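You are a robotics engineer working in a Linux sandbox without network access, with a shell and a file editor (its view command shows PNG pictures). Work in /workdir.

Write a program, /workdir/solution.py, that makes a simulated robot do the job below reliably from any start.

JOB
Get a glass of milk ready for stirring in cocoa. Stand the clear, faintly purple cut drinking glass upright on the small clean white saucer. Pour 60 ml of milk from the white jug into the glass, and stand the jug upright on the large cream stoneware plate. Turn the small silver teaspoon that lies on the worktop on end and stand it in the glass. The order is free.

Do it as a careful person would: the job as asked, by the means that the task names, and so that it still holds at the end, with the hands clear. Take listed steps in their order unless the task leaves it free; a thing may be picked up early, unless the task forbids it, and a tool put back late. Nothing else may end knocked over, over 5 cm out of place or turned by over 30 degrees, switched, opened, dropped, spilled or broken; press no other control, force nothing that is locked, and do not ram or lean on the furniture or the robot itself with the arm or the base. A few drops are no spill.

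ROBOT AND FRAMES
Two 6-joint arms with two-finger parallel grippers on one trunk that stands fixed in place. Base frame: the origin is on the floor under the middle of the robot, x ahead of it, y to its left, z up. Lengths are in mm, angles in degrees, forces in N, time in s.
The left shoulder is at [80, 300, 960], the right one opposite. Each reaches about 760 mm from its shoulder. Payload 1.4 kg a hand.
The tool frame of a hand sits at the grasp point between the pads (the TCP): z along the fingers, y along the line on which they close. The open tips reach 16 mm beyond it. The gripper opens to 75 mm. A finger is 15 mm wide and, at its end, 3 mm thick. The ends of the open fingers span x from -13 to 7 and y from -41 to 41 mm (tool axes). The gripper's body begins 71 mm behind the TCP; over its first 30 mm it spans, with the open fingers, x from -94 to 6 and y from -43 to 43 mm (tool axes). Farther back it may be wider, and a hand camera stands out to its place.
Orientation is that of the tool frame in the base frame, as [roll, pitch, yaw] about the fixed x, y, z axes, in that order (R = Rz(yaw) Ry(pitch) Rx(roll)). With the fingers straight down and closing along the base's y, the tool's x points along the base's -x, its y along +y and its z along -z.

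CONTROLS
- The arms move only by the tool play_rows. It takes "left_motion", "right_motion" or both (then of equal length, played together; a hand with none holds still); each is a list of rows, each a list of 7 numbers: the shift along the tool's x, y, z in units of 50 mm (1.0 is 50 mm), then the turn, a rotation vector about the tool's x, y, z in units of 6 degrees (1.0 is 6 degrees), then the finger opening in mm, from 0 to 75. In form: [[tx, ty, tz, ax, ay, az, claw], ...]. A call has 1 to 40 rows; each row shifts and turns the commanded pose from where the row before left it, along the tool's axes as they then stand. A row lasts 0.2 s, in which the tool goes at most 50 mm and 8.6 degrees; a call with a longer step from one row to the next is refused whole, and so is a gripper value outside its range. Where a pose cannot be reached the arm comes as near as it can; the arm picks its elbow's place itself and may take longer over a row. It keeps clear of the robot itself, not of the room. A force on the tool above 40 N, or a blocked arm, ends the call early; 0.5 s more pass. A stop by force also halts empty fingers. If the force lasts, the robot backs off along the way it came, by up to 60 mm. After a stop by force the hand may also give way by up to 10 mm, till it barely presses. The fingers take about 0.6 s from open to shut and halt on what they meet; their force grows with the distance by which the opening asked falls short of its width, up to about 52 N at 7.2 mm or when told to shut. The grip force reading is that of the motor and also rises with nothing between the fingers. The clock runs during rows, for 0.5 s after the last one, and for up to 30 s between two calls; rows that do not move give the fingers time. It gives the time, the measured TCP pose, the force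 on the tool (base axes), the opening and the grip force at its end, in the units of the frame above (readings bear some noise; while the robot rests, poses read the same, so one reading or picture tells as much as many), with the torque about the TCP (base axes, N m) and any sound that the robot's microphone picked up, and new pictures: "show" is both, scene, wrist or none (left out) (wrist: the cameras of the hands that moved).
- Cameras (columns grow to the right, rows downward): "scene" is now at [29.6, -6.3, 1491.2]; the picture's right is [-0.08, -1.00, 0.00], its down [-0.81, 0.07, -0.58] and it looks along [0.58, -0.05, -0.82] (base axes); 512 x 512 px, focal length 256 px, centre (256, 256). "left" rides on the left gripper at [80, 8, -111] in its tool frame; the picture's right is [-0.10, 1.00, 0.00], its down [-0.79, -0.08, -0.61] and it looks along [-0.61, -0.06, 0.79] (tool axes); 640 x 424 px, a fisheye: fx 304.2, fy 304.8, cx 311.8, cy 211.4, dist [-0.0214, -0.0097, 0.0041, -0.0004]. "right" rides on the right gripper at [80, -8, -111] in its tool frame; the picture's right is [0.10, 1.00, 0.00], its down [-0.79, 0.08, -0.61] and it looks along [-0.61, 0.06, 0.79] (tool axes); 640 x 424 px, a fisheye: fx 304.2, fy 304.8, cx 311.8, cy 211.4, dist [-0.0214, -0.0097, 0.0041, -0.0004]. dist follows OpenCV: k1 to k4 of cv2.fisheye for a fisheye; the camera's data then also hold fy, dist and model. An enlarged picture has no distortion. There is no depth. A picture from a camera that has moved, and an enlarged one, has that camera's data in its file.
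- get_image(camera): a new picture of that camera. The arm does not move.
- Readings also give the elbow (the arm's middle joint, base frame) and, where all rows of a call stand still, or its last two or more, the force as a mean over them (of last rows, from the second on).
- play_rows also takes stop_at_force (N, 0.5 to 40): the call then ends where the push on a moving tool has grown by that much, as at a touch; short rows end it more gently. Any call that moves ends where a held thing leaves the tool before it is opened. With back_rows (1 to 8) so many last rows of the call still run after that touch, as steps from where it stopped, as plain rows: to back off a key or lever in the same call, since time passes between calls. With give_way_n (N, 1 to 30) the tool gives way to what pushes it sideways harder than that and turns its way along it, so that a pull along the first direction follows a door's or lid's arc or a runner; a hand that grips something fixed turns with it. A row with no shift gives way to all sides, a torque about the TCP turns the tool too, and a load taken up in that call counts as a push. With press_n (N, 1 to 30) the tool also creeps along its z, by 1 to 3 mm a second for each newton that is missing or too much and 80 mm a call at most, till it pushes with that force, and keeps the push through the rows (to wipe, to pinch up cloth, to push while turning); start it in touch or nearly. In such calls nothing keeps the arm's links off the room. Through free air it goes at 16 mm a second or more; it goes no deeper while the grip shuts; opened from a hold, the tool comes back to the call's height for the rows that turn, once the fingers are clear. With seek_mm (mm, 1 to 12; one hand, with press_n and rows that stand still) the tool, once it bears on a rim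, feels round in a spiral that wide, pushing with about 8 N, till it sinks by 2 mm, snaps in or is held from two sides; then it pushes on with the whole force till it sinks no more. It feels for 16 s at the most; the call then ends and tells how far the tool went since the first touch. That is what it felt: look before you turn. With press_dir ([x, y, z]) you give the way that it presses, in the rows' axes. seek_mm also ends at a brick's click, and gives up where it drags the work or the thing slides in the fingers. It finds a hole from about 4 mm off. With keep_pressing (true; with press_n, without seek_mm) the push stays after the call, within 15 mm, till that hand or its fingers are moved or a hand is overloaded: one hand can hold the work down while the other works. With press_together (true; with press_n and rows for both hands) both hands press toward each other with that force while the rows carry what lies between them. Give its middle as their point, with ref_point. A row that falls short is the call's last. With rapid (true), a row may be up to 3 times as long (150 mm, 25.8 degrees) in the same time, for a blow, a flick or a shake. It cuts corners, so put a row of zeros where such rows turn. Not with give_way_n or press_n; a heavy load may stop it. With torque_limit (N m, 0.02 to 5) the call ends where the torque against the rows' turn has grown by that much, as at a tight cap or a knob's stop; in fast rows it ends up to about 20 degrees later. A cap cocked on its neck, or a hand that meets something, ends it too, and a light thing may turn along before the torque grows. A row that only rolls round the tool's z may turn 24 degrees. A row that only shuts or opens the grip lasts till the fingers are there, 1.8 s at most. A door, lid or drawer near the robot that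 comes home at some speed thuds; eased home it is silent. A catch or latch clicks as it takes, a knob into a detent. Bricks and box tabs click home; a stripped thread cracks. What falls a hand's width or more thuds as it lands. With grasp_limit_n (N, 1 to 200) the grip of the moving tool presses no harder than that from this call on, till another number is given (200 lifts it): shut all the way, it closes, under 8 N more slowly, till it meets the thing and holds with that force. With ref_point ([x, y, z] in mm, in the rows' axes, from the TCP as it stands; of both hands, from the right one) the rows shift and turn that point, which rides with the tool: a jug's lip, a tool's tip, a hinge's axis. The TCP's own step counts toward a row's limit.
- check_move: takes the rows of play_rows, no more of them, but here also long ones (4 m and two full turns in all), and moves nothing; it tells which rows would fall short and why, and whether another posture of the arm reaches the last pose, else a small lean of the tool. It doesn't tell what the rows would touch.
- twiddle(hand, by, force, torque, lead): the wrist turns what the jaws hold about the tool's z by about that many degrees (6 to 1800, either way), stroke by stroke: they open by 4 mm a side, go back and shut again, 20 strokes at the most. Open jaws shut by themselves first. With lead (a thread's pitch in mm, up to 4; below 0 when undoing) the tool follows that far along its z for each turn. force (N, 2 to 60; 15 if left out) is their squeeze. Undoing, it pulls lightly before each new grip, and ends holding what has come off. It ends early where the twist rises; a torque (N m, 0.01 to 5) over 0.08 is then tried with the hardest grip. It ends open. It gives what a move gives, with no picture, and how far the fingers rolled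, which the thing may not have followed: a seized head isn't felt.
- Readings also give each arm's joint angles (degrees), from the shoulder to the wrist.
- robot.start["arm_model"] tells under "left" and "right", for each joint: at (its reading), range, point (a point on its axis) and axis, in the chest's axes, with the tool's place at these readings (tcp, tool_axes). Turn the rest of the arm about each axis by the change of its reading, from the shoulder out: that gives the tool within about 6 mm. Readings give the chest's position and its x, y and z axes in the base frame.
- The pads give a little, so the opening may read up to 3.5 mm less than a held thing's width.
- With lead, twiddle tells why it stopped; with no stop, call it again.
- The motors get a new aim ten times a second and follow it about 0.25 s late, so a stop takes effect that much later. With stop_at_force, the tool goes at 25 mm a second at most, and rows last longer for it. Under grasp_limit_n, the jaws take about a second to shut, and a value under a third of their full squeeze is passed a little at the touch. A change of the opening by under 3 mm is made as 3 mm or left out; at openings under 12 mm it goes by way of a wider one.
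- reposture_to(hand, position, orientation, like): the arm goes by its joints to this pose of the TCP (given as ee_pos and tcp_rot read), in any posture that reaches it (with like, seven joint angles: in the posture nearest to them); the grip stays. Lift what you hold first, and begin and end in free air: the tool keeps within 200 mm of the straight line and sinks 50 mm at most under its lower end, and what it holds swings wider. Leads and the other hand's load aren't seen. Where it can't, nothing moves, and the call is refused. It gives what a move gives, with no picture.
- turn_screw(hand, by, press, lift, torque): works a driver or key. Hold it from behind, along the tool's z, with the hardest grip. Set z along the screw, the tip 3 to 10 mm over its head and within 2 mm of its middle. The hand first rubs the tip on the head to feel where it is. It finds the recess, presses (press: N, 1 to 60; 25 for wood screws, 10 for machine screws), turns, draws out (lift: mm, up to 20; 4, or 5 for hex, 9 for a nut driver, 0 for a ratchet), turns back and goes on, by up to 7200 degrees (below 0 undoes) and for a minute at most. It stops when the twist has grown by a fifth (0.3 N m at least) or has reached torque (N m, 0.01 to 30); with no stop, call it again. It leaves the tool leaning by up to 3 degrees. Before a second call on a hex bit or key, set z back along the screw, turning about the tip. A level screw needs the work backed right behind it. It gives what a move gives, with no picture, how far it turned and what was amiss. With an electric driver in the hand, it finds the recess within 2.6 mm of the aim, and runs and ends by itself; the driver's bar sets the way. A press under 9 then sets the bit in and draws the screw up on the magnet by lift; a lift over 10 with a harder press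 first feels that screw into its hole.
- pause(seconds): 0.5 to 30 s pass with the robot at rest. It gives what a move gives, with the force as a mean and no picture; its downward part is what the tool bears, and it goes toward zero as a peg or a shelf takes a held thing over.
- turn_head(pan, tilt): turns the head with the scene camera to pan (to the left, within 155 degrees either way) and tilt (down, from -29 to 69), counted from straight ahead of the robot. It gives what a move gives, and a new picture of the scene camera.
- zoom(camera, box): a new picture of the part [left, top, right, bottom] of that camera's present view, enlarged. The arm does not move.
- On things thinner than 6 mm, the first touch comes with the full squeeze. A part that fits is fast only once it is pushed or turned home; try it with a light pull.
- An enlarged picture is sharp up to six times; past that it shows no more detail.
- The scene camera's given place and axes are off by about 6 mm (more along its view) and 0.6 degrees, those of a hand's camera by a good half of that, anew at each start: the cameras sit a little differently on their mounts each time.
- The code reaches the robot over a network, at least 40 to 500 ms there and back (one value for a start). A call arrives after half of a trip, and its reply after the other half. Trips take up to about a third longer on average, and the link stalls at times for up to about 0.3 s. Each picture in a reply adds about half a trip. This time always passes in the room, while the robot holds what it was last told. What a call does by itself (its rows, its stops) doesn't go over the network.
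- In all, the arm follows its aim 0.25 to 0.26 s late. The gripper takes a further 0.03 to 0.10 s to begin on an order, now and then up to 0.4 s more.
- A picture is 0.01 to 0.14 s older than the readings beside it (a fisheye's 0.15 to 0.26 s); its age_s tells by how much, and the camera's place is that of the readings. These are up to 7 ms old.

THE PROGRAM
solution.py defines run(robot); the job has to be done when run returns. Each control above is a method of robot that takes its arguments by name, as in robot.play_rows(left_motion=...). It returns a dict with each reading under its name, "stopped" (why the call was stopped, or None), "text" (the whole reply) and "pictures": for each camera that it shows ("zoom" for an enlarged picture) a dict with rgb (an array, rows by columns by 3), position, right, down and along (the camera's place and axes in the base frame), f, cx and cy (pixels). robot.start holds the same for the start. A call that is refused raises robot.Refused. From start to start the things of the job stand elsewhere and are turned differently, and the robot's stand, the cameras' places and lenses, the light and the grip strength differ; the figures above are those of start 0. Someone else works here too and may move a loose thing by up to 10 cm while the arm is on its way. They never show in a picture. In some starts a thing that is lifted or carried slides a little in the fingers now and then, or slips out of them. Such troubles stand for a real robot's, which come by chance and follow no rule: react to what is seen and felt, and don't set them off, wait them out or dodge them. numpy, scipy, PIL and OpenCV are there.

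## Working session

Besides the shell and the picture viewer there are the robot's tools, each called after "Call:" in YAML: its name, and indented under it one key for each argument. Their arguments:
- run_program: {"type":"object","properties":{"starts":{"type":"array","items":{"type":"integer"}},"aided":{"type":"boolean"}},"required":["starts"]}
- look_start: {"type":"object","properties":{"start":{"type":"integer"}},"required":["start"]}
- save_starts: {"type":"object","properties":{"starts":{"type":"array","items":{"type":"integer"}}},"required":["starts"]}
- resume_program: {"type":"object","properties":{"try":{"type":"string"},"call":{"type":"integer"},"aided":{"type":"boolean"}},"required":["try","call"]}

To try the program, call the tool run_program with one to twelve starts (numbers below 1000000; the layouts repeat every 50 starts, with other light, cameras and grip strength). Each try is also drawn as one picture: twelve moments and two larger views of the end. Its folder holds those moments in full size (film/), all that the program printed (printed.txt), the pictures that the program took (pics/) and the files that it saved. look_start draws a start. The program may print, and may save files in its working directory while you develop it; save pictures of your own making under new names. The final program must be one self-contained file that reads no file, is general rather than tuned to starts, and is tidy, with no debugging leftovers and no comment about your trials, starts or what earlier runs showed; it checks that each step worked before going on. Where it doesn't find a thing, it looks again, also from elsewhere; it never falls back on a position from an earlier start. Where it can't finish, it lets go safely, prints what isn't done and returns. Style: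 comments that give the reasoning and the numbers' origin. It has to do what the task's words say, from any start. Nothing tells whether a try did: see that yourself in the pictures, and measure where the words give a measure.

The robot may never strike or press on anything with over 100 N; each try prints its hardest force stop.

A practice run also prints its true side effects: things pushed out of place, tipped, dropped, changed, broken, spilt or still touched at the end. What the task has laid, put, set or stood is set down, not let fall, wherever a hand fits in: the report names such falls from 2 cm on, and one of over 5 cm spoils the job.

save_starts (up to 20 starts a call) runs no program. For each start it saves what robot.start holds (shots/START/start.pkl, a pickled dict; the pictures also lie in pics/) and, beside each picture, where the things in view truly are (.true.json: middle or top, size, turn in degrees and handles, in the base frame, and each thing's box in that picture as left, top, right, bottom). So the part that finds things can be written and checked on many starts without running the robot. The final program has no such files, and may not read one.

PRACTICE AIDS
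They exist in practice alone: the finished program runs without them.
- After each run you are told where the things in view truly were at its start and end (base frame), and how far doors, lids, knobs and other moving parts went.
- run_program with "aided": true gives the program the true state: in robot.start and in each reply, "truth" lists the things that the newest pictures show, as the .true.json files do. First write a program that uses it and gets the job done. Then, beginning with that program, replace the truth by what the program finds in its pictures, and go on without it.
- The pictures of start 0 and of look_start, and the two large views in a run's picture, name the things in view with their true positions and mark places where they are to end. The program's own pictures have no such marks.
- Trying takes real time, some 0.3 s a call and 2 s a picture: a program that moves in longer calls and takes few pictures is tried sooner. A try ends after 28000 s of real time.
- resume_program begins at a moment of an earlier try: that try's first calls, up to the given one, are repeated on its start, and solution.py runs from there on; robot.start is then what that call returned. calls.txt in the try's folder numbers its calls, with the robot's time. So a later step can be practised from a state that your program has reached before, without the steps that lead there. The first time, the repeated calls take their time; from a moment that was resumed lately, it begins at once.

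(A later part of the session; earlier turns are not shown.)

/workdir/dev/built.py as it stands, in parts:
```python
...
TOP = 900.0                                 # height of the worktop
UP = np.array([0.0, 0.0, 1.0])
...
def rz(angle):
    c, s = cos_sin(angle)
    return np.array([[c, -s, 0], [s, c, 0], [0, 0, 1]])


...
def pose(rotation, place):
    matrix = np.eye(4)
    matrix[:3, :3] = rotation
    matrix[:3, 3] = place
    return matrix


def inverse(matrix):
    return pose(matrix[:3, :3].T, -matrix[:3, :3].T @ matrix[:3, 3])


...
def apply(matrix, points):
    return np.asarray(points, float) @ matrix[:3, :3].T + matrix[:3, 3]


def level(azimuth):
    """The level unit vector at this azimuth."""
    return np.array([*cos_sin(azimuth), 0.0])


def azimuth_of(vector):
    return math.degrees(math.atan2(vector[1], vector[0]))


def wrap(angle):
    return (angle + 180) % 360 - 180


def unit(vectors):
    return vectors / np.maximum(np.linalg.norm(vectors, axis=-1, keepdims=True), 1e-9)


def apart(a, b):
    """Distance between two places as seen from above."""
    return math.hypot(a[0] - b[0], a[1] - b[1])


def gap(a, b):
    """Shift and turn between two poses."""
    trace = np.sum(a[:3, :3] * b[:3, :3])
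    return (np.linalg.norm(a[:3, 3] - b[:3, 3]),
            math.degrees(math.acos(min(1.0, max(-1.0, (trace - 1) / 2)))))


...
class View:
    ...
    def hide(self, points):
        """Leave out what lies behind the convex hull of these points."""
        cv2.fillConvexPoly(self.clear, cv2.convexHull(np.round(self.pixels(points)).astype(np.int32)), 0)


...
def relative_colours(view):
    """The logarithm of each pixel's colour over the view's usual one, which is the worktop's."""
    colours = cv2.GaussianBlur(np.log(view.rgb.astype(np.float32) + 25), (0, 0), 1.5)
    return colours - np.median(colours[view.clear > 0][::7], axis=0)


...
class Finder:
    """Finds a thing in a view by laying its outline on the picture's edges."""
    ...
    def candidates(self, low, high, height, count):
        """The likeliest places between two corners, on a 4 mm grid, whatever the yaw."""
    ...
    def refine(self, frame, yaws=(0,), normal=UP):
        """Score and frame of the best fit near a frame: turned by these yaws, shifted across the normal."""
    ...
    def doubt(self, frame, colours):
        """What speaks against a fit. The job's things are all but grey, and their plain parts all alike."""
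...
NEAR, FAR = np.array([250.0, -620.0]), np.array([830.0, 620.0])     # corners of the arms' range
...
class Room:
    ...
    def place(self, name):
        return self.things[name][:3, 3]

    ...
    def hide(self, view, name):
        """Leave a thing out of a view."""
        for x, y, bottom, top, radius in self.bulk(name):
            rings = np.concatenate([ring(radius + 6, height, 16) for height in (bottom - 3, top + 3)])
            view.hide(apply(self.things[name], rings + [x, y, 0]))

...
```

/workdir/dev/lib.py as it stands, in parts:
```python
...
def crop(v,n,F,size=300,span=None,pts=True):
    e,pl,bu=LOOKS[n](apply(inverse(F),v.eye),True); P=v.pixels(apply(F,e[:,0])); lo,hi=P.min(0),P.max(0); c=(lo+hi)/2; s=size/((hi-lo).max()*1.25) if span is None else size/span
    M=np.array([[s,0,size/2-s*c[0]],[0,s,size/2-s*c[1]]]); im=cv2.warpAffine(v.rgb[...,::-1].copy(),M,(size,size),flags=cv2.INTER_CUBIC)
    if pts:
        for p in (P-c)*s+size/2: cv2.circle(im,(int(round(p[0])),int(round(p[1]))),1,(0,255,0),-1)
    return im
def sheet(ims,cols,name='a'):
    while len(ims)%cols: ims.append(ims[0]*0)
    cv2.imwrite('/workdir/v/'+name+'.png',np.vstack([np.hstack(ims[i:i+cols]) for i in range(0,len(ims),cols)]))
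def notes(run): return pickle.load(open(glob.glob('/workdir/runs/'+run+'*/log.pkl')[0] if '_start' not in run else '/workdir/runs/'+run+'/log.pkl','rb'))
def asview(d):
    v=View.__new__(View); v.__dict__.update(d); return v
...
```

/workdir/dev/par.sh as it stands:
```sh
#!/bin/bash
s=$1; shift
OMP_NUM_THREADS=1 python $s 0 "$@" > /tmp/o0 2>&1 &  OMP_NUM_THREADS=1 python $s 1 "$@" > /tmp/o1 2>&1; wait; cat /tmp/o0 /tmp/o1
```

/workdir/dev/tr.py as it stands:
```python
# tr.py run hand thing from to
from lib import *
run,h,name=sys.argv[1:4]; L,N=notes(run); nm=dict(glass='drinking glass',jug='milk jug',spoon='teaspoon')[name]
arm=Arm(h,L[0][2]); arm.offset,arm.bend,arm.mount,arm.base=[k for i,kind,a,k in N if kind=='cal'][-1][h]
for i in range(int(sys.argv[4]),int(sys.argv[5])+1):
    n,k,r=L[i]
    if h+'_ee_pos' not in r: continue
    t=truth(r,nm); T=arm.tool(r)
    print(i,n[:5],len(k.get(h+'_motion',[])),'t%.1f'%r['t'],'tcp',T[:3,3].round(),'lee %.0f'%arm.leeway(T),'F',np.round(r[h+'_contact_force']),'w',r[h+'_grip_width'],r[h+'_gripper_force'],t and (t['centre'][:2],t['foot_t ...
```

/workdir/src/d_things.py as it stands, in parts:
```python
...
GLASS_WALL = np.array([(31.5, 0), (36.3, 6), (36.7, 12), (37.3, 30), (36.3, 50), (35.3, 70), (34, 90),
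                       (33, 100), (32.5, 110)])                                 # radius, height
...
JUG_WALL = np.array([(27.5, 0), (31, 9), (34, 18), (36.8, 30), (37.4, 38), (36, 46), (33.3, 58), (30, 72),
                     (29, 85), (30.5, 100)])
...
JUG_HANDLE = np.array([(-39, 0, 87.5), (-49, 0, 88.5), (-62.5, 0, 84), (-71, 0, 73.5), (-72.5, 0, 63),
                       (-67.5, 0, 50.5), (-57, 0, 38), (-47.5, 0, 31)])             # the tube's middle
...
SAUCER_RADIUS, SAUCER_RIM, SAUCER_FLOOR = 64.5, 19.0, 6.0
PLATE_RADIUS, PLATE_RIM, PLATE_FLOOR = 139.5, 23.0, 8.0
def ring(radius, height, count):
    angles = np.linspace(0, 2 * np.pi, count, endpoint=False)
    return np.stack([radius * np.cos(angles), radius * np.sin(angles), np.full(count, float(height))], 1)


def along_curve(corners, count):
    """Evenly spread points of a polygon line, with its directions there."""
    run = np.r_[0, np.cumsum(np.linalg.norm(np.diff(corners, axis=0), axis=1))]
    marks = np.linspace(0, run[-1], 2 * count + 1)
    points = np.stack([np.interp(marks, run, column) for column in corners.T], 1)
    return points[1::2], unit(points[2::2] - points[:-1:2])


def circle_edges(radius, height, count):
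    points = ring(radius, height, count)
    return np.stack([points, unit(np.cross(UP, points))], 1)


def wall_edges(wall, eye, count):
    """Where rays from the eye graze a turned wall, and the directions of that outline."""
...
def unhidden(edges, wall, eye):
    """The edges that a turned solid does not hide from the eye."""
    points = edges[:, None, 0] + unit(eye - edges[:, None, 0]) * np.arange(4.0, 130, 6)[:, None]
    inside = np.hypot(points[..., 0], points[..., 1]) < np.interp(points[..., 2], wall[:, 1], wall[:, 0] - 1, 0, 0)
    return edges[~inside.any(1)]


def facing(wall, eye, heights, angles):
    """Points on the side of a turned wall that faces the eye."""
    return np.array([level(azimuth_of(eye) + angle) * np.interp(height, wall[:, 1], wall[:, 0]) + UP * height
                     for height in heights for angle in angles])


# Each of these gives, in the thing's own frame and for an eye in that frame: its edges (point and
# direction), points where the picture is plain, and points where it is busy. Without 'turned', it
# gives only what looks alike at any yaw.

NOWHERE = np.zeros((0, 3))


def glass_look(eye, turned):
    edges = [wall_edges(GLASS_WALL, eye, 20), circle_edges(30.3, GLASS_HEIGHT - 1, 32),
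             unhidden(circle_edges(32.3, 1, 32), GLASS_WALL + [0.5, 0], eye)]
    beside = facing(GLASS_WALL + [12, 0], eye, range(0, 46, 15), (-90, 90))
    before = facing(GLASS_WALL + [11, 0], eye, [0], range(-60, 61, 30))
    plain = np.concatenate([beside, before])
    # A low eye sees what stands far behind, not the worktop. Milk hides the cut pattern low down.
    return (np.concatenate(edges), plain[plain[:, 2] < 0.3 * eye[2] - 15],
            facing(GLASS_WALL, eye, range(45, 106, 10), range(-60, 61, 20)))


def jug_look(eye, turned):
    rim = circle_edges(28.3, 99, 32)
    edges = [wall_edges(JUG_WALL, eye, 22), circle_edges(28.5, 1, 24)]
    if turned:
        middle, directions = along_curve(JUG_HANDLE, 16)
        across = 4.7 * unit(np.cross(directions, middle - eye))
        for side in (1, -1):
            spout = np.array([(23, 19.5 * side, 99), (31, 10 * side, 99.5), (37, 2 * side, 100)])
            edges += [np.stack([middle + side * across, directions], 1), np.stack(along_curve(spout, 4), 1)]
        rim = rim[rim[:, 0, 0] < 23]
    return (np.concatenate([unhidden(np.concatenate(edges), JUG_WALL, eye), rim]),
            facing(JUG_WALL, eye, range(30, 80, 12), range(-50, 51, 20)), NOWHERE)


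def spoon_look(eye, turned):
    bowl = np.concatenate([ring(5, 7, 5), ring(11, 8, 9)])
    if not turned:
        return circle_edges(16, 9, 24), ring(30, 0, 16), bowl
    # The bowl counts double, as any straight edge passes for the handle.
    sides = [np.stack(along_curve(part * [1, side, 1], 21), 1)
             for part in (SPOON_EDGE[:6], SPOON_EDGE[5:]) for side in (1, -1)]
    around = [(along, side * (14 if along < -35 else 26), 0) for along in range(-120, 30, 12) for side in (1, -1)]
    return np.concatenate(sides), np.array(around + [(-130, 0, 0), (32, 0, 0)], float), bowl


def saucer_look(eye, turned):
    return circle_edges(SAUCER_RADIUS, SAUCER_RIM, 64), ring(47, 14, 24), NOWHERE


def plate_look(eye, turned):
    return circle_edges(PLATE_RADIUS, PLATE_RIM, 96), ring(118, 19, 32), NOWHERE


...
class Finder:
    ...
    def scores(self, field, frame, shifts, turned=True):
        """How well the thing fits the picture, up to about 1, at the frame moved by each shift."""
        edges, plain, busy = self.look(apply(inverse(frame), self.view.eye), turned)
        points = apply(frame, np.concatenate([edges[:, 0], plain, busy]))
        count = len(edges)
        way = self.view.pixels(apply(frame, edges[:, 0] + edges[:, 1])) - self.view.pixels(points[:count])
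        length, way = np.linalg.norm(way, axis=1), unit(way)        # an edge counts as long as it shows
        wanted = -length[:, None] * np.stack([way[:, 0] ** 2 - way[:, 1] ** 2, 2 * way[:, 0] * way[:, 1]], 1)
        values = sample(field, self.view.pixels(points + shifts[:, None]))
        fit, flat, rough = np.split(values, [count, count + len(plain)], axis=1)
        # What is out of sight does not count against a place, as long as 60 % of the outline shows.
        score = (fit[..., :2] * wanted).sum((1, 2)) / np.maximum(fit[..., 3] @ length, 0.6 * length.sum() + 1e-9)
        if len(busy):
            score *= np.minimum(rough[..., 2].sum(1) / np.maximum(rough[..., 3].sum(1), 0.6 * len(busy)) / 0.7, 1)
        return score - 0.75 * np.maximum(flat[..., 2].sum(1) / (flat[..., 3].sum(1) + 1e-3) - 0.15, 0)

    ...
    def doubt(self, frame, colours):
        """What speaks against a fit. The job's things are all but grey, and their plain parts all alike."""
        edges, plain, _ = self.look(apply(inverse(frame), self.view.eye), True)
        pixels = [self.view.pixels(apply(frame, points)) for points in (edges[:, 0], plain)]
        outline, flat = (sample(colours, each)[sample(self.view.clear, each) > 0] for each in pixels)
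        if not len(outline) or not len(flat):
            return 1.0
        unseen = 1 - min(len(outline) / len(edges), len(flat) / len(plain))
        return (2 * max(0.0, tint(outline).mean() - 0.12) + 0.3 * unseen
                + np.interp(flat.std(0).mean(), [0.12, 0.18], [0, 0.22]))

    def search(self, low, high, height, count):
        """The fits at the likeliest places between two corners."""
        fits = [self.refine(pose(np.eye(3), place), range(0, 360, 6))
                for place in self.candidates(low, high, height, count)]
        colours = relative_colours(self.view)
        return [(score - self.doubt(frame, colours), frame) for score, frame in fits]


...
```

```bash
cd /workdir/dev; python - <<'E'
from lib import *
L,N=notes('019_start2')
for i in (33,34,35,36): print(i,np.round(L[i][1]['right_motion'],2).tolist(),L[i][2]['right_ee_pos'],L[i][2]['right_joint angles'])
E
grep -v "wall\|milk\|find [gjp]\|find sa" ../runs/019_start13/notes.txt | sed -n '18,32p' | cut -c1-120;  grep -v "wall\|milk\|find [gjp]\|find sa" ../runs/019_start17/notes.txt | sed -n '20,42p' | cut -c1-120
```

```text
33 [[0.02, -0.01, -0.01, 0.01, 0.04, -0.01, 75.0]] [711.4, -70.6, 985.8] [21.7, 50.3, 0.0, 61.6, -6.3, 99.6, 0.5]
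34 [[-0.02, -0.01, 0.17, 0.0, -0.01, 0.01, 75.0], [-0.02, -0.01, 0.17, 0.0, -0.01, 0.01, 75.0], [-0.02, -0.01, 0.17, 0.0, -0.01, 0.01, 75.0], [-0.02, -0.01, 0.17, 0.0, -0.01, 0.01, 75.0], [-0.02, -0.01, 0.17, 0.0, -0.01, 0.01, 75.0]] [752.2, -62.1, 969.2] [20.9, 67.4, 0.0, 32.4, 6.7, 98.7, 0.4]
35 [[0.0, 0.0, 0.0, -0.0, 0.0, 0.0, 0.0], [0.0, 0.0, 0.0, 0.0, 0.0, 0.0, 0.0]] [757.1, -60.9, 992.8] [20.8, 66.4, 0.0, 32.6, 3.5, 98.6, 0.4]
36 [[-0.86, -0.02, -0.12, 0.02, -0.94, 0.14, 0.0], [-0.09, -0.0, -0.02, 0.0, -0.0, 0.0, 0.0], [-0.09, -0.0, -0.02, 0.0, -0.0, 0.0, 0.0], [0.0, 0.0, -0.0, -0.0, -0.0, -0.0, 0.0]] [756.6, -61.7, 994.0] [20.8, 69.1, 0.0, 25.3, 9.8, 98.6, 0.4]
68 t168 at grip glass left [-0.5  0.2 -1.9] 0.4 w 74.9
74 t180 at set glass left [1.6 0.4 0.3] 0.8 w 66.2
81 t190 find spoon 0.49 [488. 312. 900.] err [-2.3 -1.6  0. ] -2 
81 t190 == pour jug right 3.0 [ 506. -163.  938.]
87 t209 confirm jug 0.49 [ 522. -325.  910.] err [-4.3  1.3  2.1] -2 moved [1.  0.1] rival 0.51
89 t211 confirm jug 0.46 [ 523. -326.  909.] err [-3.7 -0.4  1.2] -2 moved [ 0.6 -1.7] rival 0.49
91 t215 at grip jug right [-1.2  0.8  0.5] 0.5 w 74.9
93 t216 confirm glass 0.64 [471. -65. 900.] err [-3.5  1.3 -0.2]  moved [-0.   1.3] rival 0.63
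97 t223 confirm glass 0.62 [470. -65. 900.] err [-3.7  1.4 -0.2]  moved [-0.2  0. ] rival 0.62
153 t306 confirm plate 0.89 [ 524. -326.  900.] err [-5.9  3.7 -0.2]  moved [-0.2  0.1] rival 0.91
155 t309 at set jug right [0.7 0.2 1. ] 0.2 w 61.2
164 t324 find spoon 0.50 [488. 315. 900.] err [-2.   0.8  0. ] -2 
164 t324 == stand_spoon spoon left 1.3 [470. -70. 932.]
166 t340 confirm spoon 0.63 [491. 312. 901.] err [ 0.6 -1.7  0.8] -0 moved [ 2.7 -2.5] rival 0.63
170 t345 at grip spoon left [-3.8  1.  -0.8] 0.2 w 32.0
78 t186 confirm glass 0.78 [ 441. -110.  900.] err [-1.8 -0.9 -0.4]  moved [-0.5  0.1] rival 0.78
84 t193 confirm glass 0.80 [ 441. -110.  900.] err [-2.  -0.8 -0.2]  moved [-0.2  0.1] rival 0.80
140 t276 confirm plate 0.89 [ 527. -329.  900.] err [-2.9  1.3 -0.2]  moved [-0.2  0.1] rival 0.93
142 t279 at set jug right [ 7.4  3.2 15. ] 2.9 w 62.5
151 t293 find spoon 0.44 [478. 194. 900.] err [-0.1 -0.8  0. ] -0 
151 t293 == shift spoon left 4.9 [444. 252. 900.]
153 t309 confirm spoon 0.46 [480. 195. 901.] err [2.2 0.1 1. ] 0 moved [2.3 1. ] rival 0.47
156 t313 at grip spoon left [ 0.4  0.8 -2.8] 0.4 w 32.0
163 t326 at set spoon left [0.8 0.7 0.5] 0.9 w 5.0
170 t332 find spoon 0.53 [444. 254. 900.] err [-0.1  0.5  0. ] 2 
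170 t332 == stand_spoon spoon left 0.4 [ 441. -114.  932.]
172 t346 confirm spoon 0.55 [443. 253. 900.] err [-1.7 -1.  -0.4] 0 moved [-1.6 -1.5] rival 0.55
176 t351 at grip spoon left [ 0.5  0.2 -1.2] 0.3 w 32.0
177 t352 == recover
184 t358 find spoon 0.48 [444. 252. 900.] err [-0.6 -0.9  1. ] 1 TILT 5 
184 t358 == stand_spoon spoon left 0.4 [ 446. -115.  932.]
186 t370 confirm spoon 0.52 [443. 252. 900.] err [-0.8 -0.8  1. ] -0 TILT 5 moved [-0.3  0.1] rival 0.52
190 t375 at grip spoon left [-0.   1.  -2.9] 0.2 w 32.0
193 t380 STOP stopped in row 4 (left hand): the held thing left the tool; the commanded pose is now the measured one
193 t380 == recover
195 t383 TEXT t: 383.2
left_ee_pos: [449.7, 350.9, 1094.5]
left_tcp_rot: [-162.9, 9.2, -99.9]
```

```bash
cd /workdir/dev; python tr.py 019_start17 left spoon 174 178;python tr.py 019_start17 left spoon 189 195; grep "spoon left\|recover" ../runs/019_start17/notes.txt | tail -n +9 | cut -c1-90; echo;  grep "at grip spoon\|recover" ../runs/019_start13/notes.txt | cut -c1-90 | tr '\n' ';'; python tr.py 019_start13 left spoon 168 173; python - <<'E'
from lib import *
for run in ('019_start13','019_start17','019_start5','019_start3','019_start24','018_start23','018_start28','018_start6'):
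    L,N=notes(run)
    print(run,[(L[i+1][2][a[1]+'_grip_width'],L[min(i+2,len(L)-1)][2].get(a[1]+'_grip_width'),round((a[2]-a[3])[2,3],1)) for i,kind,a,k in N if kind=='at grip' and a[0]=='spoon'])
E
```

```text
174 play_ 1 t348.3 tcp [462. 350. 937.] lee 19 F [ 2. -0.  2.] w 32.0 0.0 ([453.0, 302.0], [900.0, 914.0], -100.0, 0)  
175 play_ 1 t349.1 tcp [460. 350. 937.] lee 19 F [-1. -1. -0.] w 32.0 0.0 ([453.0, 302.0], [900.0, 914.0], -100.0, 0)  
176 play_ 5 t350.7 tcp [460. 349. 917.] lee 24 F [ 1. -1.  1.] w 32.0 0.1 ([453.0, 302.0], [900.0, 914.0], -100.0, 0)  
177 play_ 2 t351.8 tcp [461. 349. 917.] lee 24 F [0. 1. 2.] w 0.0 41.9 ([452.0, 301.0], [899.0, 915.0], -99.0, 5)  
178 play_ 2 t353.0 tcp [460. 350. 917.] lee 24 F [-2. -1.  0.] w 32.0 0.0 ([452.0, 301.0], [899.0, 915.0], -99.0, 5)  
189 play_ 1 t373.7 tcp [462. 350. 938.] lee 19 F [ 4. -0.  2.] w 32.0 0.0 ([452.0, 301.0], [899.0, 915.0], -99.0, 5)  
190 play_ 5 t375.3 tcp [460. 349. 915.] lee 24 F [0. 0. 1.] w 32.0 0.1 ([452.0, 301.0], [899.0, 915.0], -99.0, 5)  
191 play_ 2 t376.5 tcp [459. 349. 915.] lee 24 F [-3. -1. -0.] w 8.0 56.9 ([451.0, 301.0], [899.0, 915.0], -100.0, 4)  
192 play_ 7 t378.5 tcp [459. 349. 964.] lee 13 F [-1. -1. -3.] w 8.0 57.1 ([450.0, 301.0], [947.0, 963.0], -100.0, 3)  
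193 play_ 32 t380.2 tcp [ 452.  348. 1041.] lee 12 F [-0. -1. -2.] w 0.0 43.6 ([463.0, 335.0], [897.0, 918.0], -103.0, 13) stopped in row 4 (left hand): the held thing left the tool;  
194 play_ 2 t381.6 tcp [ 452.  348. 1041.] lee 12 F [ 0.  0. -0.] w 32.0 0.1 ([463.0, 335.0], [897.0, 918.0], -103.0, 13)  
195 play_ 5 t383.2 tcp [ 453.  348. 1087.] lee 3 F [-6. -2. -8.] w 32.0 0.0 ([463.0, 335.0], [897.0, 918.0], -103.0, 13)  SHORT
193 t380 == recover
200 t386 == stand_spoon spoon left 0.8 [ 445. -115.  932.]
204 t400 at grip spoon left [-0.6 -0.4 -3. ] 0.2 w 32.0
205 t401 == recover
212 t408 == stand_spoon spoon left 1.3 [ 447. -114.  932.]
217 t426 at grip spoon left [ 0.9  1.5 -1.9] 0.3 w 32.0

53 t138 == recover;170 t345 at grip spoon left [-3.8  1.  -0.8] 0.2 w 32.0;171 t346 == recover;184 t376 at grip spoon left [-2.5  0.6 -0.9] 0.4 w 32.0;185 t377 == recover;198 t407 at grip spoon left [-3.2  0.4 -0.7] 0.3 w 32.0;199 t408 == recover;212 t436 at grip spoon left [-2.6  0.1 -1. ] 0.6 w 32.0;213 t437 == recover;225 t462 at grip spoon left [ 0.1 -1.8 -0.5] 0.3 w 32.0;226 t463 == recover;239 t491 at grip spoon left [-2.7 -0.6 -0.9] 0.5 w 32.0;240 t492 == recover;251 t518 at grip spoon left [-0.7 -0.3  0.3] 0.4 w 32.0;271 t559 at grip spoon left [ 0.9 -2.3 -1.6] 0.2 w 32.0;168 play_ 1 t342.3 tcp [490. 213. 940.] lee 23 F [1. 1. 3.] w 32.0 0.1 ([493.0, 265.0], [900.0, 914.0], 93.0, 0)  
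169 play_ 1 t343.1 tcp [490. 213. 936.] lee 23 F [-0.  0.  0.] w 32.0 0.0 ([493.0, 265.0], [900.0, 914.0], 93.0, 0)  
170 play_ 5 t344.8 tcp [488. 215. 917.] lee 27 F [ 1. -1.  4.] w 32.0 0.7 ([493.0, 265.0], [900.0, 914.0], 93.0, 0)  
171 play_ 2 t346.0 tcp [491. 216. 917.] lee 28 F [-2. -0.  2.] w 0.0 39.0 ([492.0, 267.0], [900.0, 914.0], 94.0, 0)  
172 play_ 2 t347.2 tcp [494. 216. 917.] lee 28 F [-2. -0.  3.] w 32.0 0.0 ([492.0, 267.0], [900.0, 914.0], 94.0, 0)  
173 play_ 5 t348.8 tcp [483. 216. 959.] lee 17 F [-0.  1. -2.] w 32.0 0.1 ([492.0, 267.0], [900.0, 914.0], 94.0, 0)  
019_start13 [(0.0, 32.0, np.float64(-0.8)), (0.0, 32.0, np.float64(-0.9)), (1.8, 31.7, np.float64(-0.7)), (0.0, 32.0, np.float64(-1.0)), (0.0, 32.0, np.float64(-0.5)), (0.0, 32.0, np.float64(-0.9)), (5.0, 5.0, np.float64(0.3)), (7.9, 7.9, np.float64(-1.6))]
019_start17 [(5.0, 5.0, np.float64(-2.8)), (0.0, 32.0, np.float64(-1.2)), (8.0, 8.0, np.float64(-2.9)), (0.0, 31.8, np.float64(-3.0)), (8.0, 8.0, np.float64(-1.9))]
019_start5 [(7.8, 7.8, np.float64(-3.1))]
019_start3 [(5.2, 5.0, np.float64(0.4)), (7.8, 7.8, np.float64(-2.7))]
019_start24 [(5.4, 5.4, np.float64(-2.9)), (5.0, 5.0, np.float64(-0.0)), (7.9, 7.9, np.float64(-1.6))]
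018_start23 []
018_start28 [(7.8, 7.7, np.float64(-2.2))]
018_start6 [(0.0, 32.0, np.float64(-0.3)), (5.1, 5.1, np.float64(0.6)), (8.2, 8.2, np.float64(-1.9))]
```

```bash
cd /workdir/dev; grep "find jug" ../runs/019_start20/notes.txt | head -8 | cut -c1-100; grep "find jug" ../runs/019_start2/notes.txt | sed -n '4,11p' | cut -c1-100; python - <<'E'
from lib import *
ims=[]
for run,c in (('019_start20',24),('019_start2',80)):
    L,N=notes(run); k=[k for i,kind,a,k in N if kind=='view' and i>=c][0]; v=asview(k['view']); t=k['truth']['jug']; F=pose(rz(t[1]),t[0]); print(t)
    im=v.rgb[...,::-1].copy(); im[v.clear==0]//=2; v.rgb=im[...,::-1]
    ims.append(crop(v,'jug',F,420,220,False))
    v=asview(k['view']); f=Finder(v,'jug',np.array([550,0,900.])); s,G=f.refine(F,range(-12,13,6)); print(s,f.doubt(G,relative_colours(v)),G[:3,3]); v.rgb=im[...,::-1]; ims.append(crop(v,'jug',G,420,130))
sheet(ims,4)
E
```

```text
26 t60 find jug 0.41 [ 536. -200.  900.] err [-1.9  1.6  0. ] 0 
27 t88 find jug -0.01 [283. 404. 900.] err [-254.3  605.4    0. ] -116 
27 t88 find jug 0.23 [ 447. -492.  900.] err [ -90.5 -290.2    0. ] -18 
28 t95 find jug 0.10 [572. 110. 900.] err [ 34.3 311.8   0. ] 122 
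28 t95 find jug 0.31 [ 538. -203.  900.] err [ 0.  -0.9  0. ] 179 
29 t101 find jug 0.17 [567. 320. 900.] err [ 29.5 521.7   0. ] -142 
29 t101 find jug 0.31 [ 761. -307.  900.] err [ 222.9 -104.9    0. ] -158 
33 t109 find jug 0.40 [ 536. -200.  900.] err [-2.1  1.9  0. ] 0 
84 t192 find jug 0.20 [341. 385. 900.] err [-281.9  836.5   -7. ] -108 
84 t192 find jug 0.35 [ 320. -123.  900.] err [-302.8  329.2   -7. ] -75 
85 t197 find jug 0.25 [288. -60. 900.] err [-334.3  391.9   -7. ] 151 
85 t197 find jug 0.31 [341. -46. 900.] err [-281.2  405.9   -7. ] -76 
86 t203 find jug 0.20 [711. 176. 900.] err [ 88.3 628.2  -7. ] -42 
86 t203 find jug 0.19 [ 616. -374.  900.] err [-6.8 78.2 -7. ] 140 
90 t210 find jug 0.35 [ 628. -458.  900.] err [ 5.7 -5.9 -7. ] -1 
91 t222 find jug 0.21 [345. 311. 900.] err [-277.4  762.8   -7. ] 132 
(array([ 537.75, -201.87,  900.  ]), 9.0, 0)
0.5636800881482013 0.15453020493189495 [ 535.75 -200.17  900.  ]
(array([ 622.63, -451.82,  907.  ]), -11.0, 1)
0.4010288581240933 0.027750231424967468 [ 620.63 -451.82  907.  ]
```

View /workdir/v/a.png

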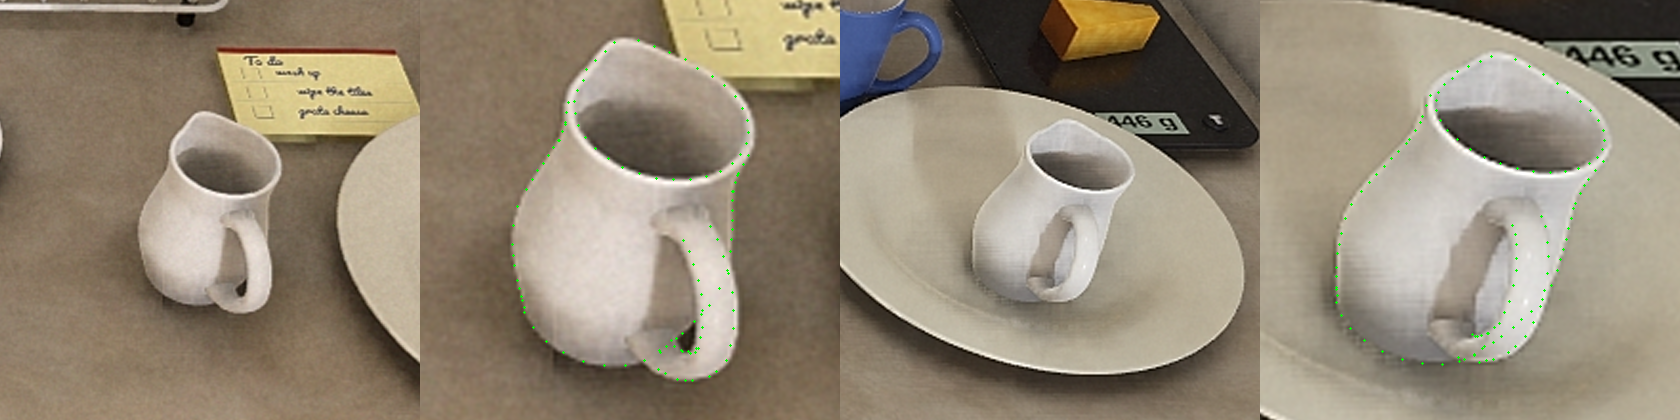

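```bash
cd /workdir/dev; cat t15.py; cat t19.py | head -30; cat t20.py; cat tp.py
```

```text
# global search: true / best false score, and colour of the jug's plain points
from lib import *
def views():
    for run in RUNS:
        L,b,v,G=setup(run); v.clear[v.rgb.sum(2)==0]=0
        yield run[4:],v,{n:(c+(49*level(y) if n=='spoon' else 0),y,0) for n,(c,y) in G.items()}
    for run in sorted(glob.glob('/workdir/runs/018_*')):
        run=run.split('/')[-1];L,N=notes(run);V=[(i,k) for i,kind,a,k in N if kind=='view']
        for i,k in ([V[1],V[-1]] if len(V)<7 else [V[1],V[-4],V[-1]]): yield run[4:]+':%d'%i,asview(k['view']),k['truth']
if __name__=='__main__':
  for j,(tag,v,T) in enumerate(views()):
    if j%2!=int(sys.argv[1]): continue
    R=Room();o='%-12s'%tag;col=cv2.GaussianBlur(np.log(v.rgb.astype(np.float32)+25),(0,0),2);med=np.median(col[v.clear>0],axis=0)
    for n in('glass','jug','plate','saucer','spoon'):
        F=Finder(v,n,np.array([550,0,900]));e=T['plate'][0][0]-150
        fits=F.search(*((NEAR,FAR) if n!='spoon' else ([e+20,-400],[e+330,620])),TOP,30 if n=="spoon" else 6)
        good=[f for f in fits if apart(f[1][:3,3],T[n][0])<16 and (n!='spoon' or T[n][2]<30)];bad=[f for f in fits if apart(f[1][:3,3],T[n][0])>40]
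        g=max(good,key=lambda f:f[0]) if good else (0,None);b=max(bad,key=lambda f:f[0]) if bad else (0,None)
        if n not in DISHES: o+=' %s %.2f/%.2f'%(n,g[0],b[0])
        else: o+=' %.2f/%.2f'%(g[0],b[0])
        if g[1] is not None: R.things[n]=g[1];R.hide(v,n)
    print(o,flush=True)
# re-score saved confirm views; also with the expected place wrong by 20..90 mm
from lib import *
runs=[r.split('/')[-1] for p in sys.argv[2:] for r in sorted(glob.glob('/workdir/runs/%s*'%p))]
rng=np.random.default_rng(0)
def conf(v,n,frame):
    place=frame[:3,3];finder, yaws = Finder(v, n, place), range(-6, 7, 3)
    ray=unit(v.eye-place-UP*BULK[n][0][3]/2)
    score, found = finder.refine(frame, yaws,ray)
    rivals = [finder.refine(pose(frame[:3, :3], rival), yaws,ray) for rival in finder.candidates(place - 110, place + 110, place[2], 4)]
    return score,max([fit for fit, other in rivals], default=0),found
out=[]
for j,run in enumerate(runs):
    if j%2!=int(sys.argv[1]): continue
    L,N=notes(run)
    for i,kind,a,k in N:
        if kind!='confirm': continue
        v=asview(k['view']);n=a[0];frame=k['was'];t=k['truth']
        if not t or apart(t[0],frame[:3,3])>10: continue
        tag=n+('' if v.fisheye is not None and v.eye[2]>935 else 'H' if v.fisheye is None else 'W')
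        s,r,f=conf(v,n,frame);out.append((tag,0,s,r,run,i,f[:3,3]-t[0]))
        for d in (25,60):
            sh=d*level(rng.uniform(0,360));s,r,f=conf(v,n,moved(frame,sh));out.append((tag,d,s,r,run,i,f[:3,3]-t[0]))
pickle.dump(out,open('/tmp/f%s.pkl'%sys.argv[1],'wb'))
from lib import *
O=pickle.load(open('/tmp/f0.pkl','rb'))+pickle.load(open('/tmp/f1.pkl','rb'))
for tag in sorted({o[0] for o in O}):
    for d in(0,25,60):
        A=np.array([(o[2],o[2]-o[3]) for o in O if o[0]==tag and o[1]==d]);q=(0,20,50,80,100)
        print('%-8s %2d n%2d score'%(tag,d,len(A)),np.percentile(A[:,0],q),'lead',np.percentile(A[:,1],q))
# offline planning test on the known layouts
from lib import *
import json,os
def layout(i):
    t={x['name']:x for x in json.load(open(f'/workdir/shots/{i}/pics/000_scene.true.json'))['things']}
    s=pickle.load(open(f'/workdir/shots/{i}/start.pkl','rb')); T={}
    for k,n in dict(glass='drinking glass',saucer='saucer',jug='milk jug',plate='large stoneware plate',spoon='teaspoon').items():
        c=np.array(t[n]['centre'][:2]+[900.]); y=t[n]['yaw'] if k in('jug','spoon') else 0
        if k=='jug': c=c-20*level(y); y=wrap(y+180)
        if k=='spoon': c=c+49*level(y)
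        T[k]=pose(rz(y),c)
    return s,T
def clutter(p):
    C=[]
    for (x,y),r,h in (((175,562),45,130),((212,740),100,60),((167,110),50,60),((195,-60),45,130),((-50,900),30,50),((-50,980),30,50),((225,-265),100,100)):
        for d in grid(r,12):
            if np.hypot(d[0],d[1])<=r: C.append((p[0]+x+d[0],p[1]+y+d[1],900+h,8))
    for y in range(170,520,12): C.append((p[0]+268,p[1]+y,1040,8))
    return np.array(C,float)
def desc(m,R):
    F=R.things[m.name];b=np.array([60,300*SIDE[m.hand],0]);t0=F@m.grip;t1=m.target@m.grip
    f=lambda t:'%d/%d'%(wrap(azimuth_of(t[:3,2])-azimuth_of(t[:3,3]-b)),np.degrees(np.arcsin(-t[2,2])))
    return '%s%s[%.1f %s>%s @%d,%d]'%(m.name[0],m.hand[0].upper(),m.cost,f(t0),f(t1),*m.target[:2,3])
def sim(i,rng=None):
    s,T=layout(i);R=Room();R.things=T;R.edge=T['plate'][0,3]-150+4;C=clutter(T['plate'][:3,3])
    if rng is not None:
        for _ in range(100):
            n=rng.choice(list(T)); old=T[n]; T[n]=moved(old,rng.uniform(50,100)*level(rng.uniform(0,360)))@pose(rz(rng.uniform(-30,30)*(n in('jug','spoon'))),0)
            R.clutter=C; e=R.edge; R.edge-=20+20*(n=='plate')
            ok=Planner({},R).spot_cost(n,T[n],50)<9; R.edge=e
            if ok: break
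            T[n]=old
        o='%s>%d,%d '%(n,*T[n][:2,3])
    else: o=''
    R.set_clutter(C)
    P=Planner({h:Arm(h,s) for h in SIDE},R);poured=False;t=time.time()
    for a in P.arms.values():
        g=np.random.default_rng(i);a.offset=g.normal(0,1,6)*[.3,.3,.3,3,2.5,3];t0=pose(aim(0,90),[420,a.read_base[1],TOP]);q=joints_for(a.read_base,t0);a.base=t0[:3,3]-tool_at(np.zeros(3),q+a.misreading(q))[:3,3]
    on=lambda n,d,r:apart(R.place(n),R.place(d))<r
    for step in range(12):
        if not poured:
            p=on('jug','plate',70) and P.pour()
            if p:
                o+='POUR[%.1f %.1f az%d w%d] '%(p[0].cost,p[1].cost,p[0].azimuth,azimuth_of(p[0].watch[:3,2]));poured=True;continue
            if not on('jug','plate',70) or not P.picks('jug',[(0,POURING_GRIP)],['right']): m=P.turn_jug() or P.fetch_jug()
            else: m=P.glass_for_pouring() or P.shift_spoon()
        elif not R.spoon_in_glass: m=P.spoon_to_glass(P.picks('spoon',STANDING_GRIPS,SIDE)) or P.shift_spoon()
        elif not on('glass','saucer',10): m=P.move('glass',GLASS_GRIPS,P.saucer_places())
        else: return o+'OK %.0fs'%(time.time()-t)
        if not m: return o+'FAIL'
        o+=desc(m,R)+' '
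        if m.name=='spoon' and m.target[2,3]>920: R.spoon_in_glass=True;del R.things['spoon']
        else: R.things[m.name]=m.target if m.name!='glass' else pose(np.eye(3),m.target[:3,3])
    return o+'LOOP'
if __name__=='__main__':
    a,b=int(sys.argv[1]),int(sys.argv[2])
    for i in range(a,b): print(i,sim(i%40,np.random.default_rng(i) if i>=40 else None),flush=True)
```

```bash
cd /workdir; cp -r src /tmp/src_v1; python - <<'E'
p='src/d_things.py'; s=open(p).read()
def rep(a,b):
    global s
    assert s.count(a)==1,a
    s=s.replace(a,b)
rep('''# Each of these gives, in the thing's own frame and for an eye in that frame: its edges (point and
# direction), points where the picture is plain, and points where it is busy. Without 'turned', it
# gives only what looks alike at any yaw.

NOWHERE = np.zeros((0, 3))
''','''# A look holds, in the thing's own frame and for an eye in that frame: its edges (point and
# direction), points where the picture is plain, points where it is busy, and further edges that show
# only at some yaws. Without 'turned', it holds only what looks alike at any yaw.

Look = collections.namedtuple("Look", "edges plain busy further", defaults=(np.zeros((0, 3)), np.zeros((0, 2, 3))))
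''')
rep('''    return (np.concatenate(edges), plain[plain[:, 2] < 0.3 * eye[2] - 15],
            facing(GLASS_WALL, eye, range(45, 106, 10), range(-60, 61, 20)))''','''    return Look(np.concatenate(edges), plain[plain[:, 2] < 0.3 * eye[2] - 15],
                facing(GLASS_WALL, eye, range(45, 106, 10), range(-60, 61, 20)))''')
a=s.index('def jug_look'); b=s.index('def spoon_look')
s=s[:a]+'''def jug_look(eye, turned):
    rim = circle_edges(28.3, 99, 32)
    wall = np.concatenate([wall_edges(JUG_WALL, eye, 22), unhidden(circle_edges(28.5, 1, 24), JUG_WALL, eye)])
    plain = facing(JUG_WALL, eye, range(30, 80, 12), range(-50, 51, 20))
    if not turned:
        return Look(np.concatenate([wall, rim]), plain)
    middle, directions = along_curve(JUG_HANDLE, 16)
    across = 4.7 * unit(np.cross(directions, middle - eye))
    handle = np.concatenate([np.stack([middle + side * across, directions], 1) for side in (1, -1)])
    spout = [np.stack(along_curve(np.array([(23, 19.5 * side, 99), (31, 10 * side, 99.5), (37, 2 * side, 100)]), 4), 1)
             for side in (1, -1)]
    return Look(np.concatenate([wall, rim[rim[:, 0, 0] < 23], *spout]),
                plain[plain[:, 0] > -1.3 * np.abs(plain[:, 1])],        # not under the handle or its shadow
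                further=unhidden(handle, JUG_WALL, eye))


'''+s[b:]
rep("return circle_edges(16, 9, 24), ring(30, 0, 16), bowl","return Look(circle_edges(16, 9, 24), ring(30, 0, 16), bowl)")
rep("return np.concatenate(sides), np.array(around + [(-130, 0, 0), (32, 0, 0)], float), bowl","return Look(np.concatenate(sides), np.array(around + [(-130, 0, 0), (32, 0, 0)], float), bowl)")
rep("return circle_edges(SAUCER_RADIUS, SAUCER_RIM, 64), ring(47, 14, 24), NOWHERE","return Look(circle_edges(SAUCER_RADIUS, SAUCER_RIM, 64), ring(47, 14, 24))")
rep("return circle_edges(PLATE_RADIUS, PLATE_RIM, 96), ring(118, 19, 32), NOWHERE","return Look(circle_edges(PLATE_RADIUS, PLATE_RIM, 96), ring(118, 19, 32))")
rep('''        edges, plain, busy = self.look(apply(inverse(frame), self.view.eye), turned)
''','''        outline, plain, busy, further = self.look(apply(inverse(frame), self.view.eye), turned)
        edges = np.concatenate([outline, further])
''')
rep('''        score = (fit[..., :2] * wanted).sum((1, 2)) / np.maximum(fit[..., 3] @ length, 0.6 * length.sum() + 1e-9)
''','''        # Further edges count by how much better they fit than chance, lest a yaw win by hiding them.
        main = np.arange(count) < len(outline)
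        shown = np.maximum(fit[..., 3] @ (length * main), 0.6 * length @ main + 1e-9)
        score = ((fit[..., :2] * wanted).sum((1, 2)) - 0.2 * fit[..., 3] @ (length * ~main)) / shown
''')
rep('''        edges, plain, _ = self.look(apply(inverse(frame), self.view.eye), True)
''','''        edges, plain, *_ = self.look(apply(inverse(frame), self.view.eye), True)
''')
open(p,'w').write(s)
E
cd dev; sed -i 's/e,pl,bu=LOOKS\[n\](\([^;]*\),True);/e,pl,bu,fu=LOOKS[n](\1,True); e=np.concatenate([e,fu]);/; s/e,pl,bu=LOOKS\[n\](\(.*\),True)$/e,pl,bu,fu=LOOKS[n](\1,True); e=np.concatenate([e,fu])/' lib.py vc2.py
cat > t28.py <<'E'
# global jug search on all saved views
from lib import *
import t15
def views():
    yield from t15.views()
    for run in sorted(glob.glob('/workdir/runs/019_*')):
        run=run.split('/')[-1];L,N=notes(run);V=[(i,k) for i,kind,a,k in N if kind=='view'];seen=[]
        for i,k in V[1:]:
            t=k['truth']['jug']
            if all(apart(t[0],s)>10 for s in seen): seen.append(t[0]); yield run[4:]+':%d'%i,asview(k['view']),k['truth']
o=[]
for j,(tag,v,T) in enumerate(views()):
    if j%2!=int(sys.argv[1]): continue
    R=Room();R.things['glass']=pose(np.eye(3),T['glass'][0]);R.hide(v,'glass');n='jug'
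    fits=Finder(v,n,np.array([550,0,900])).search(NEAR,FAR,TOP,6)
    good=[f for f in fits if apart(f[1][:3,3],T[n][0])<16];bad=[f for f in fits if apart(f[1][:3,3],T[n][0])>40]
    g=max(good,key=lambda f:f[0]) if good else (0,np.eye(4));b=max(bad,key=lambda f:f[0]) if bad else (0,None)
    o.append('%s %.2f/%.2f %d%s'%(tag[5:],g[0],b[0],wrap(azimuth_of(g[1][:3,0])-T[n][1]),' TILT' if T[n][2]>10 else ''))
print('; '.join(o))
E
./par.sh t28.py
```

```text
23 0.89/0.19 -2; 4 0.97/0.25 -2; 8 0.92/0.24 0; 18 0.83/0.20 1; 28 0.87/0.35 0; 38 0.84/0.25 0; 0:89 0.83/0.25 0; 10:87 0.83/0.26 -1; 2:34 0.87/0.16 -8; 23:139 0.82/0.27 -1; 28:26 0.88/0.35 0; 28:201 0.72/0.33 0; 6:198 0.73/0.29 0; 0:26 0.91/0.14 -1; 0:162 0.00/0.19 -86 TILT; 10:47 0.84/0.27 -1; 13:26 0.90/0.31 -1; 17:26 0.92/0.25 1; 2:26 0.89/0.17 -8; 2:83 0.61/0.25 1; 24:26 0.86/0.13 -1; 24:153 0.86/0.23 -1; 3:43 0.00/0.24 -73; 5:26 0.89/0.22 -2; 8:26 0.90/0.23 0
2 0.90/0.19 -8; 7 0.85/0.25 0; 11 0.84/0.22 0; 24 0.96/0.08 -1; 36 0.87/0.26 0; 0:26 0.92/0.20 -1; 10:26 0.89/0.19 0; 2:26 0.87/0.21 -10; 23:26 0.88/0.22 -1; 23:164 0.81/0.30 -1; 28:165 0.72/0.33 0; 6:26 0.87/0.29 1; 6:260 0.73/0.28 0; 0:48 0.89/0.25 -1; 10:26 0.90/0.22 0; 10:153 0.00/0.24 -129 TILT; 13:49 0.78/0.24 0; 17:48 0.78/0.21 0; 2:44 0.36/0.25 -6; 20:26 0.77/0.22 0; 24:49 0.79/0.09 0; 3:26 0.90/0.20 0; 3:78 0.81/0.23 -1; 5:49 0.80/0.23 -1
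```

```bash
cd /workdir/dev; cat > t29.py <<'E'
from lib import *
runs=[r.split('/')[-1] for p in sys.argv[2:] for r in sorted(glob.glob('/workdir/runs/%s*'%p))]
o=[]
for j,run in enumerate(runs):
    if j%2!=int(sys.argv[1]): continue
    L,N=notes(run)
    for i,kind,a,k in N:
        if kind!='confirm' or a[0]!='jug' or not k['truth']: continue
        v=asview(k['view']);t=k['truth'];frame=pose(rz(t[1]),k['was'][:3,3]);place=frame[:3,3]
        F=Finder(v,'jug',place);sight=unit(v.eye-place-UP*50);s,f=F.refine(frame,range(-6,7,3),sight)
        r=max([0]+[x[0] for x in [F.refine(pose(frame[:3,:3],c),range(-6,7,3),sight) for c in F.candidates(place-110,place+110,place[2],4)] if gap(x[1],frame)[0]>14])
        lat=np.cross(UP,level(azimuth_of(-sight)))
        o.append('%s:%d %.2f/%.2f y%d l%.1f a%d'%(run[9:],i,s,r,wrap(azimuth_of(f[:3,0])-t[1]),(f[:3,3]-a[2][:3,3])@lat,wrap(azimuth_of(-sight)-t[1])))
print('; '.join(o))
E
./par.sh t29.py 019 020
```

```text
0:28 0.67/0.32 y-3 l0.0 a-44; 0:30 0.46/0.19 y-6 l-0.0 a-46; 0:76 0.71/0.25 y-2 l-0.0 a-45; 0:78 0.61/0.31 y-2 l-0.3 a-45; 13:28 0.78/0.23 y0 l0.0 a-43; 13:30 0.78/0.37 y0 l-0.0 a-42; 13:87 0.65/0.41 y-1 l-0.3 a-45; 13:89 0.61/0.32 y-2 l-0.3 a-44; 2:28 0.51/0.32 y0 l-0.1 a11; 2:30 0.44/0.37 y1 l-0.6 a12; 2:62 0.50/0.32 y0 l0.3 a10; 2:64 0.41/0.32 y1 l-0.3 a12; 24:28 0.53/0.30 y8 l-0.1 a-10; 24:30 0.40/0.32 y4 l-0.3 a-10; 24:75 0.62/0.28 y-2 l0.0 a-44; 24:77 0.54/0.33 y-2 l0.4 a-44; 5:28 0.74/0.53 y-1 l0.0 a-127; 5:30 0.69/0.22 y-2 l0.0 a-126; 5:78 0.77/0.21 y-1 l-0.4 a-44; 5:80 0.71/0.19 y-1 l-0.0 a-43; 0:12 0.71/0.54 y-1 l0.3 a-72; 0:14 0.61/0.36 y10 l0.4 a-70; 0:37 0.76/0.59 y3 l-0.0 a-92; 0:39 0.57/0.42 y4 l-0.0 a-88
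10:28 0.76/0.55 y0 l0.0 a-19; 10:30 0.65/0.49 y0 l0.0 a-19; 10:72 0.78/0.25 y-1 l0.0 a-44; 10:74 0.72/0.30 y-2 l0.0 a-43; 17:28 0.72/0.46 y0 l-0.0 a-123; 17:30 0.66/0.32 y0 l0.0 a-124; 17:70 0.68/0.22 y-1 l-0.0 a-44; 17:72 0.57/0.28 y-2 l-0.0 a-44; 3:28 0.64/0.34 y0 l0.3 a-125; 3:30 0.62/0.33 y0 l0.0 a-125; 3:58 0.68/0.35 y0 l0.1 a-124; 3:60 0.64/0.38 y-1 l0.0 a-124; 3:103 0.78/0.53 y-2 l-0.3 a-44; 3:105 0.77/0.42 y-2 l-0.0 a-44; 8:28 0.64/0.46 y13 l0.0 a-164; 8:30 0.66/0.36 y-3 l-0.0 a-153
```

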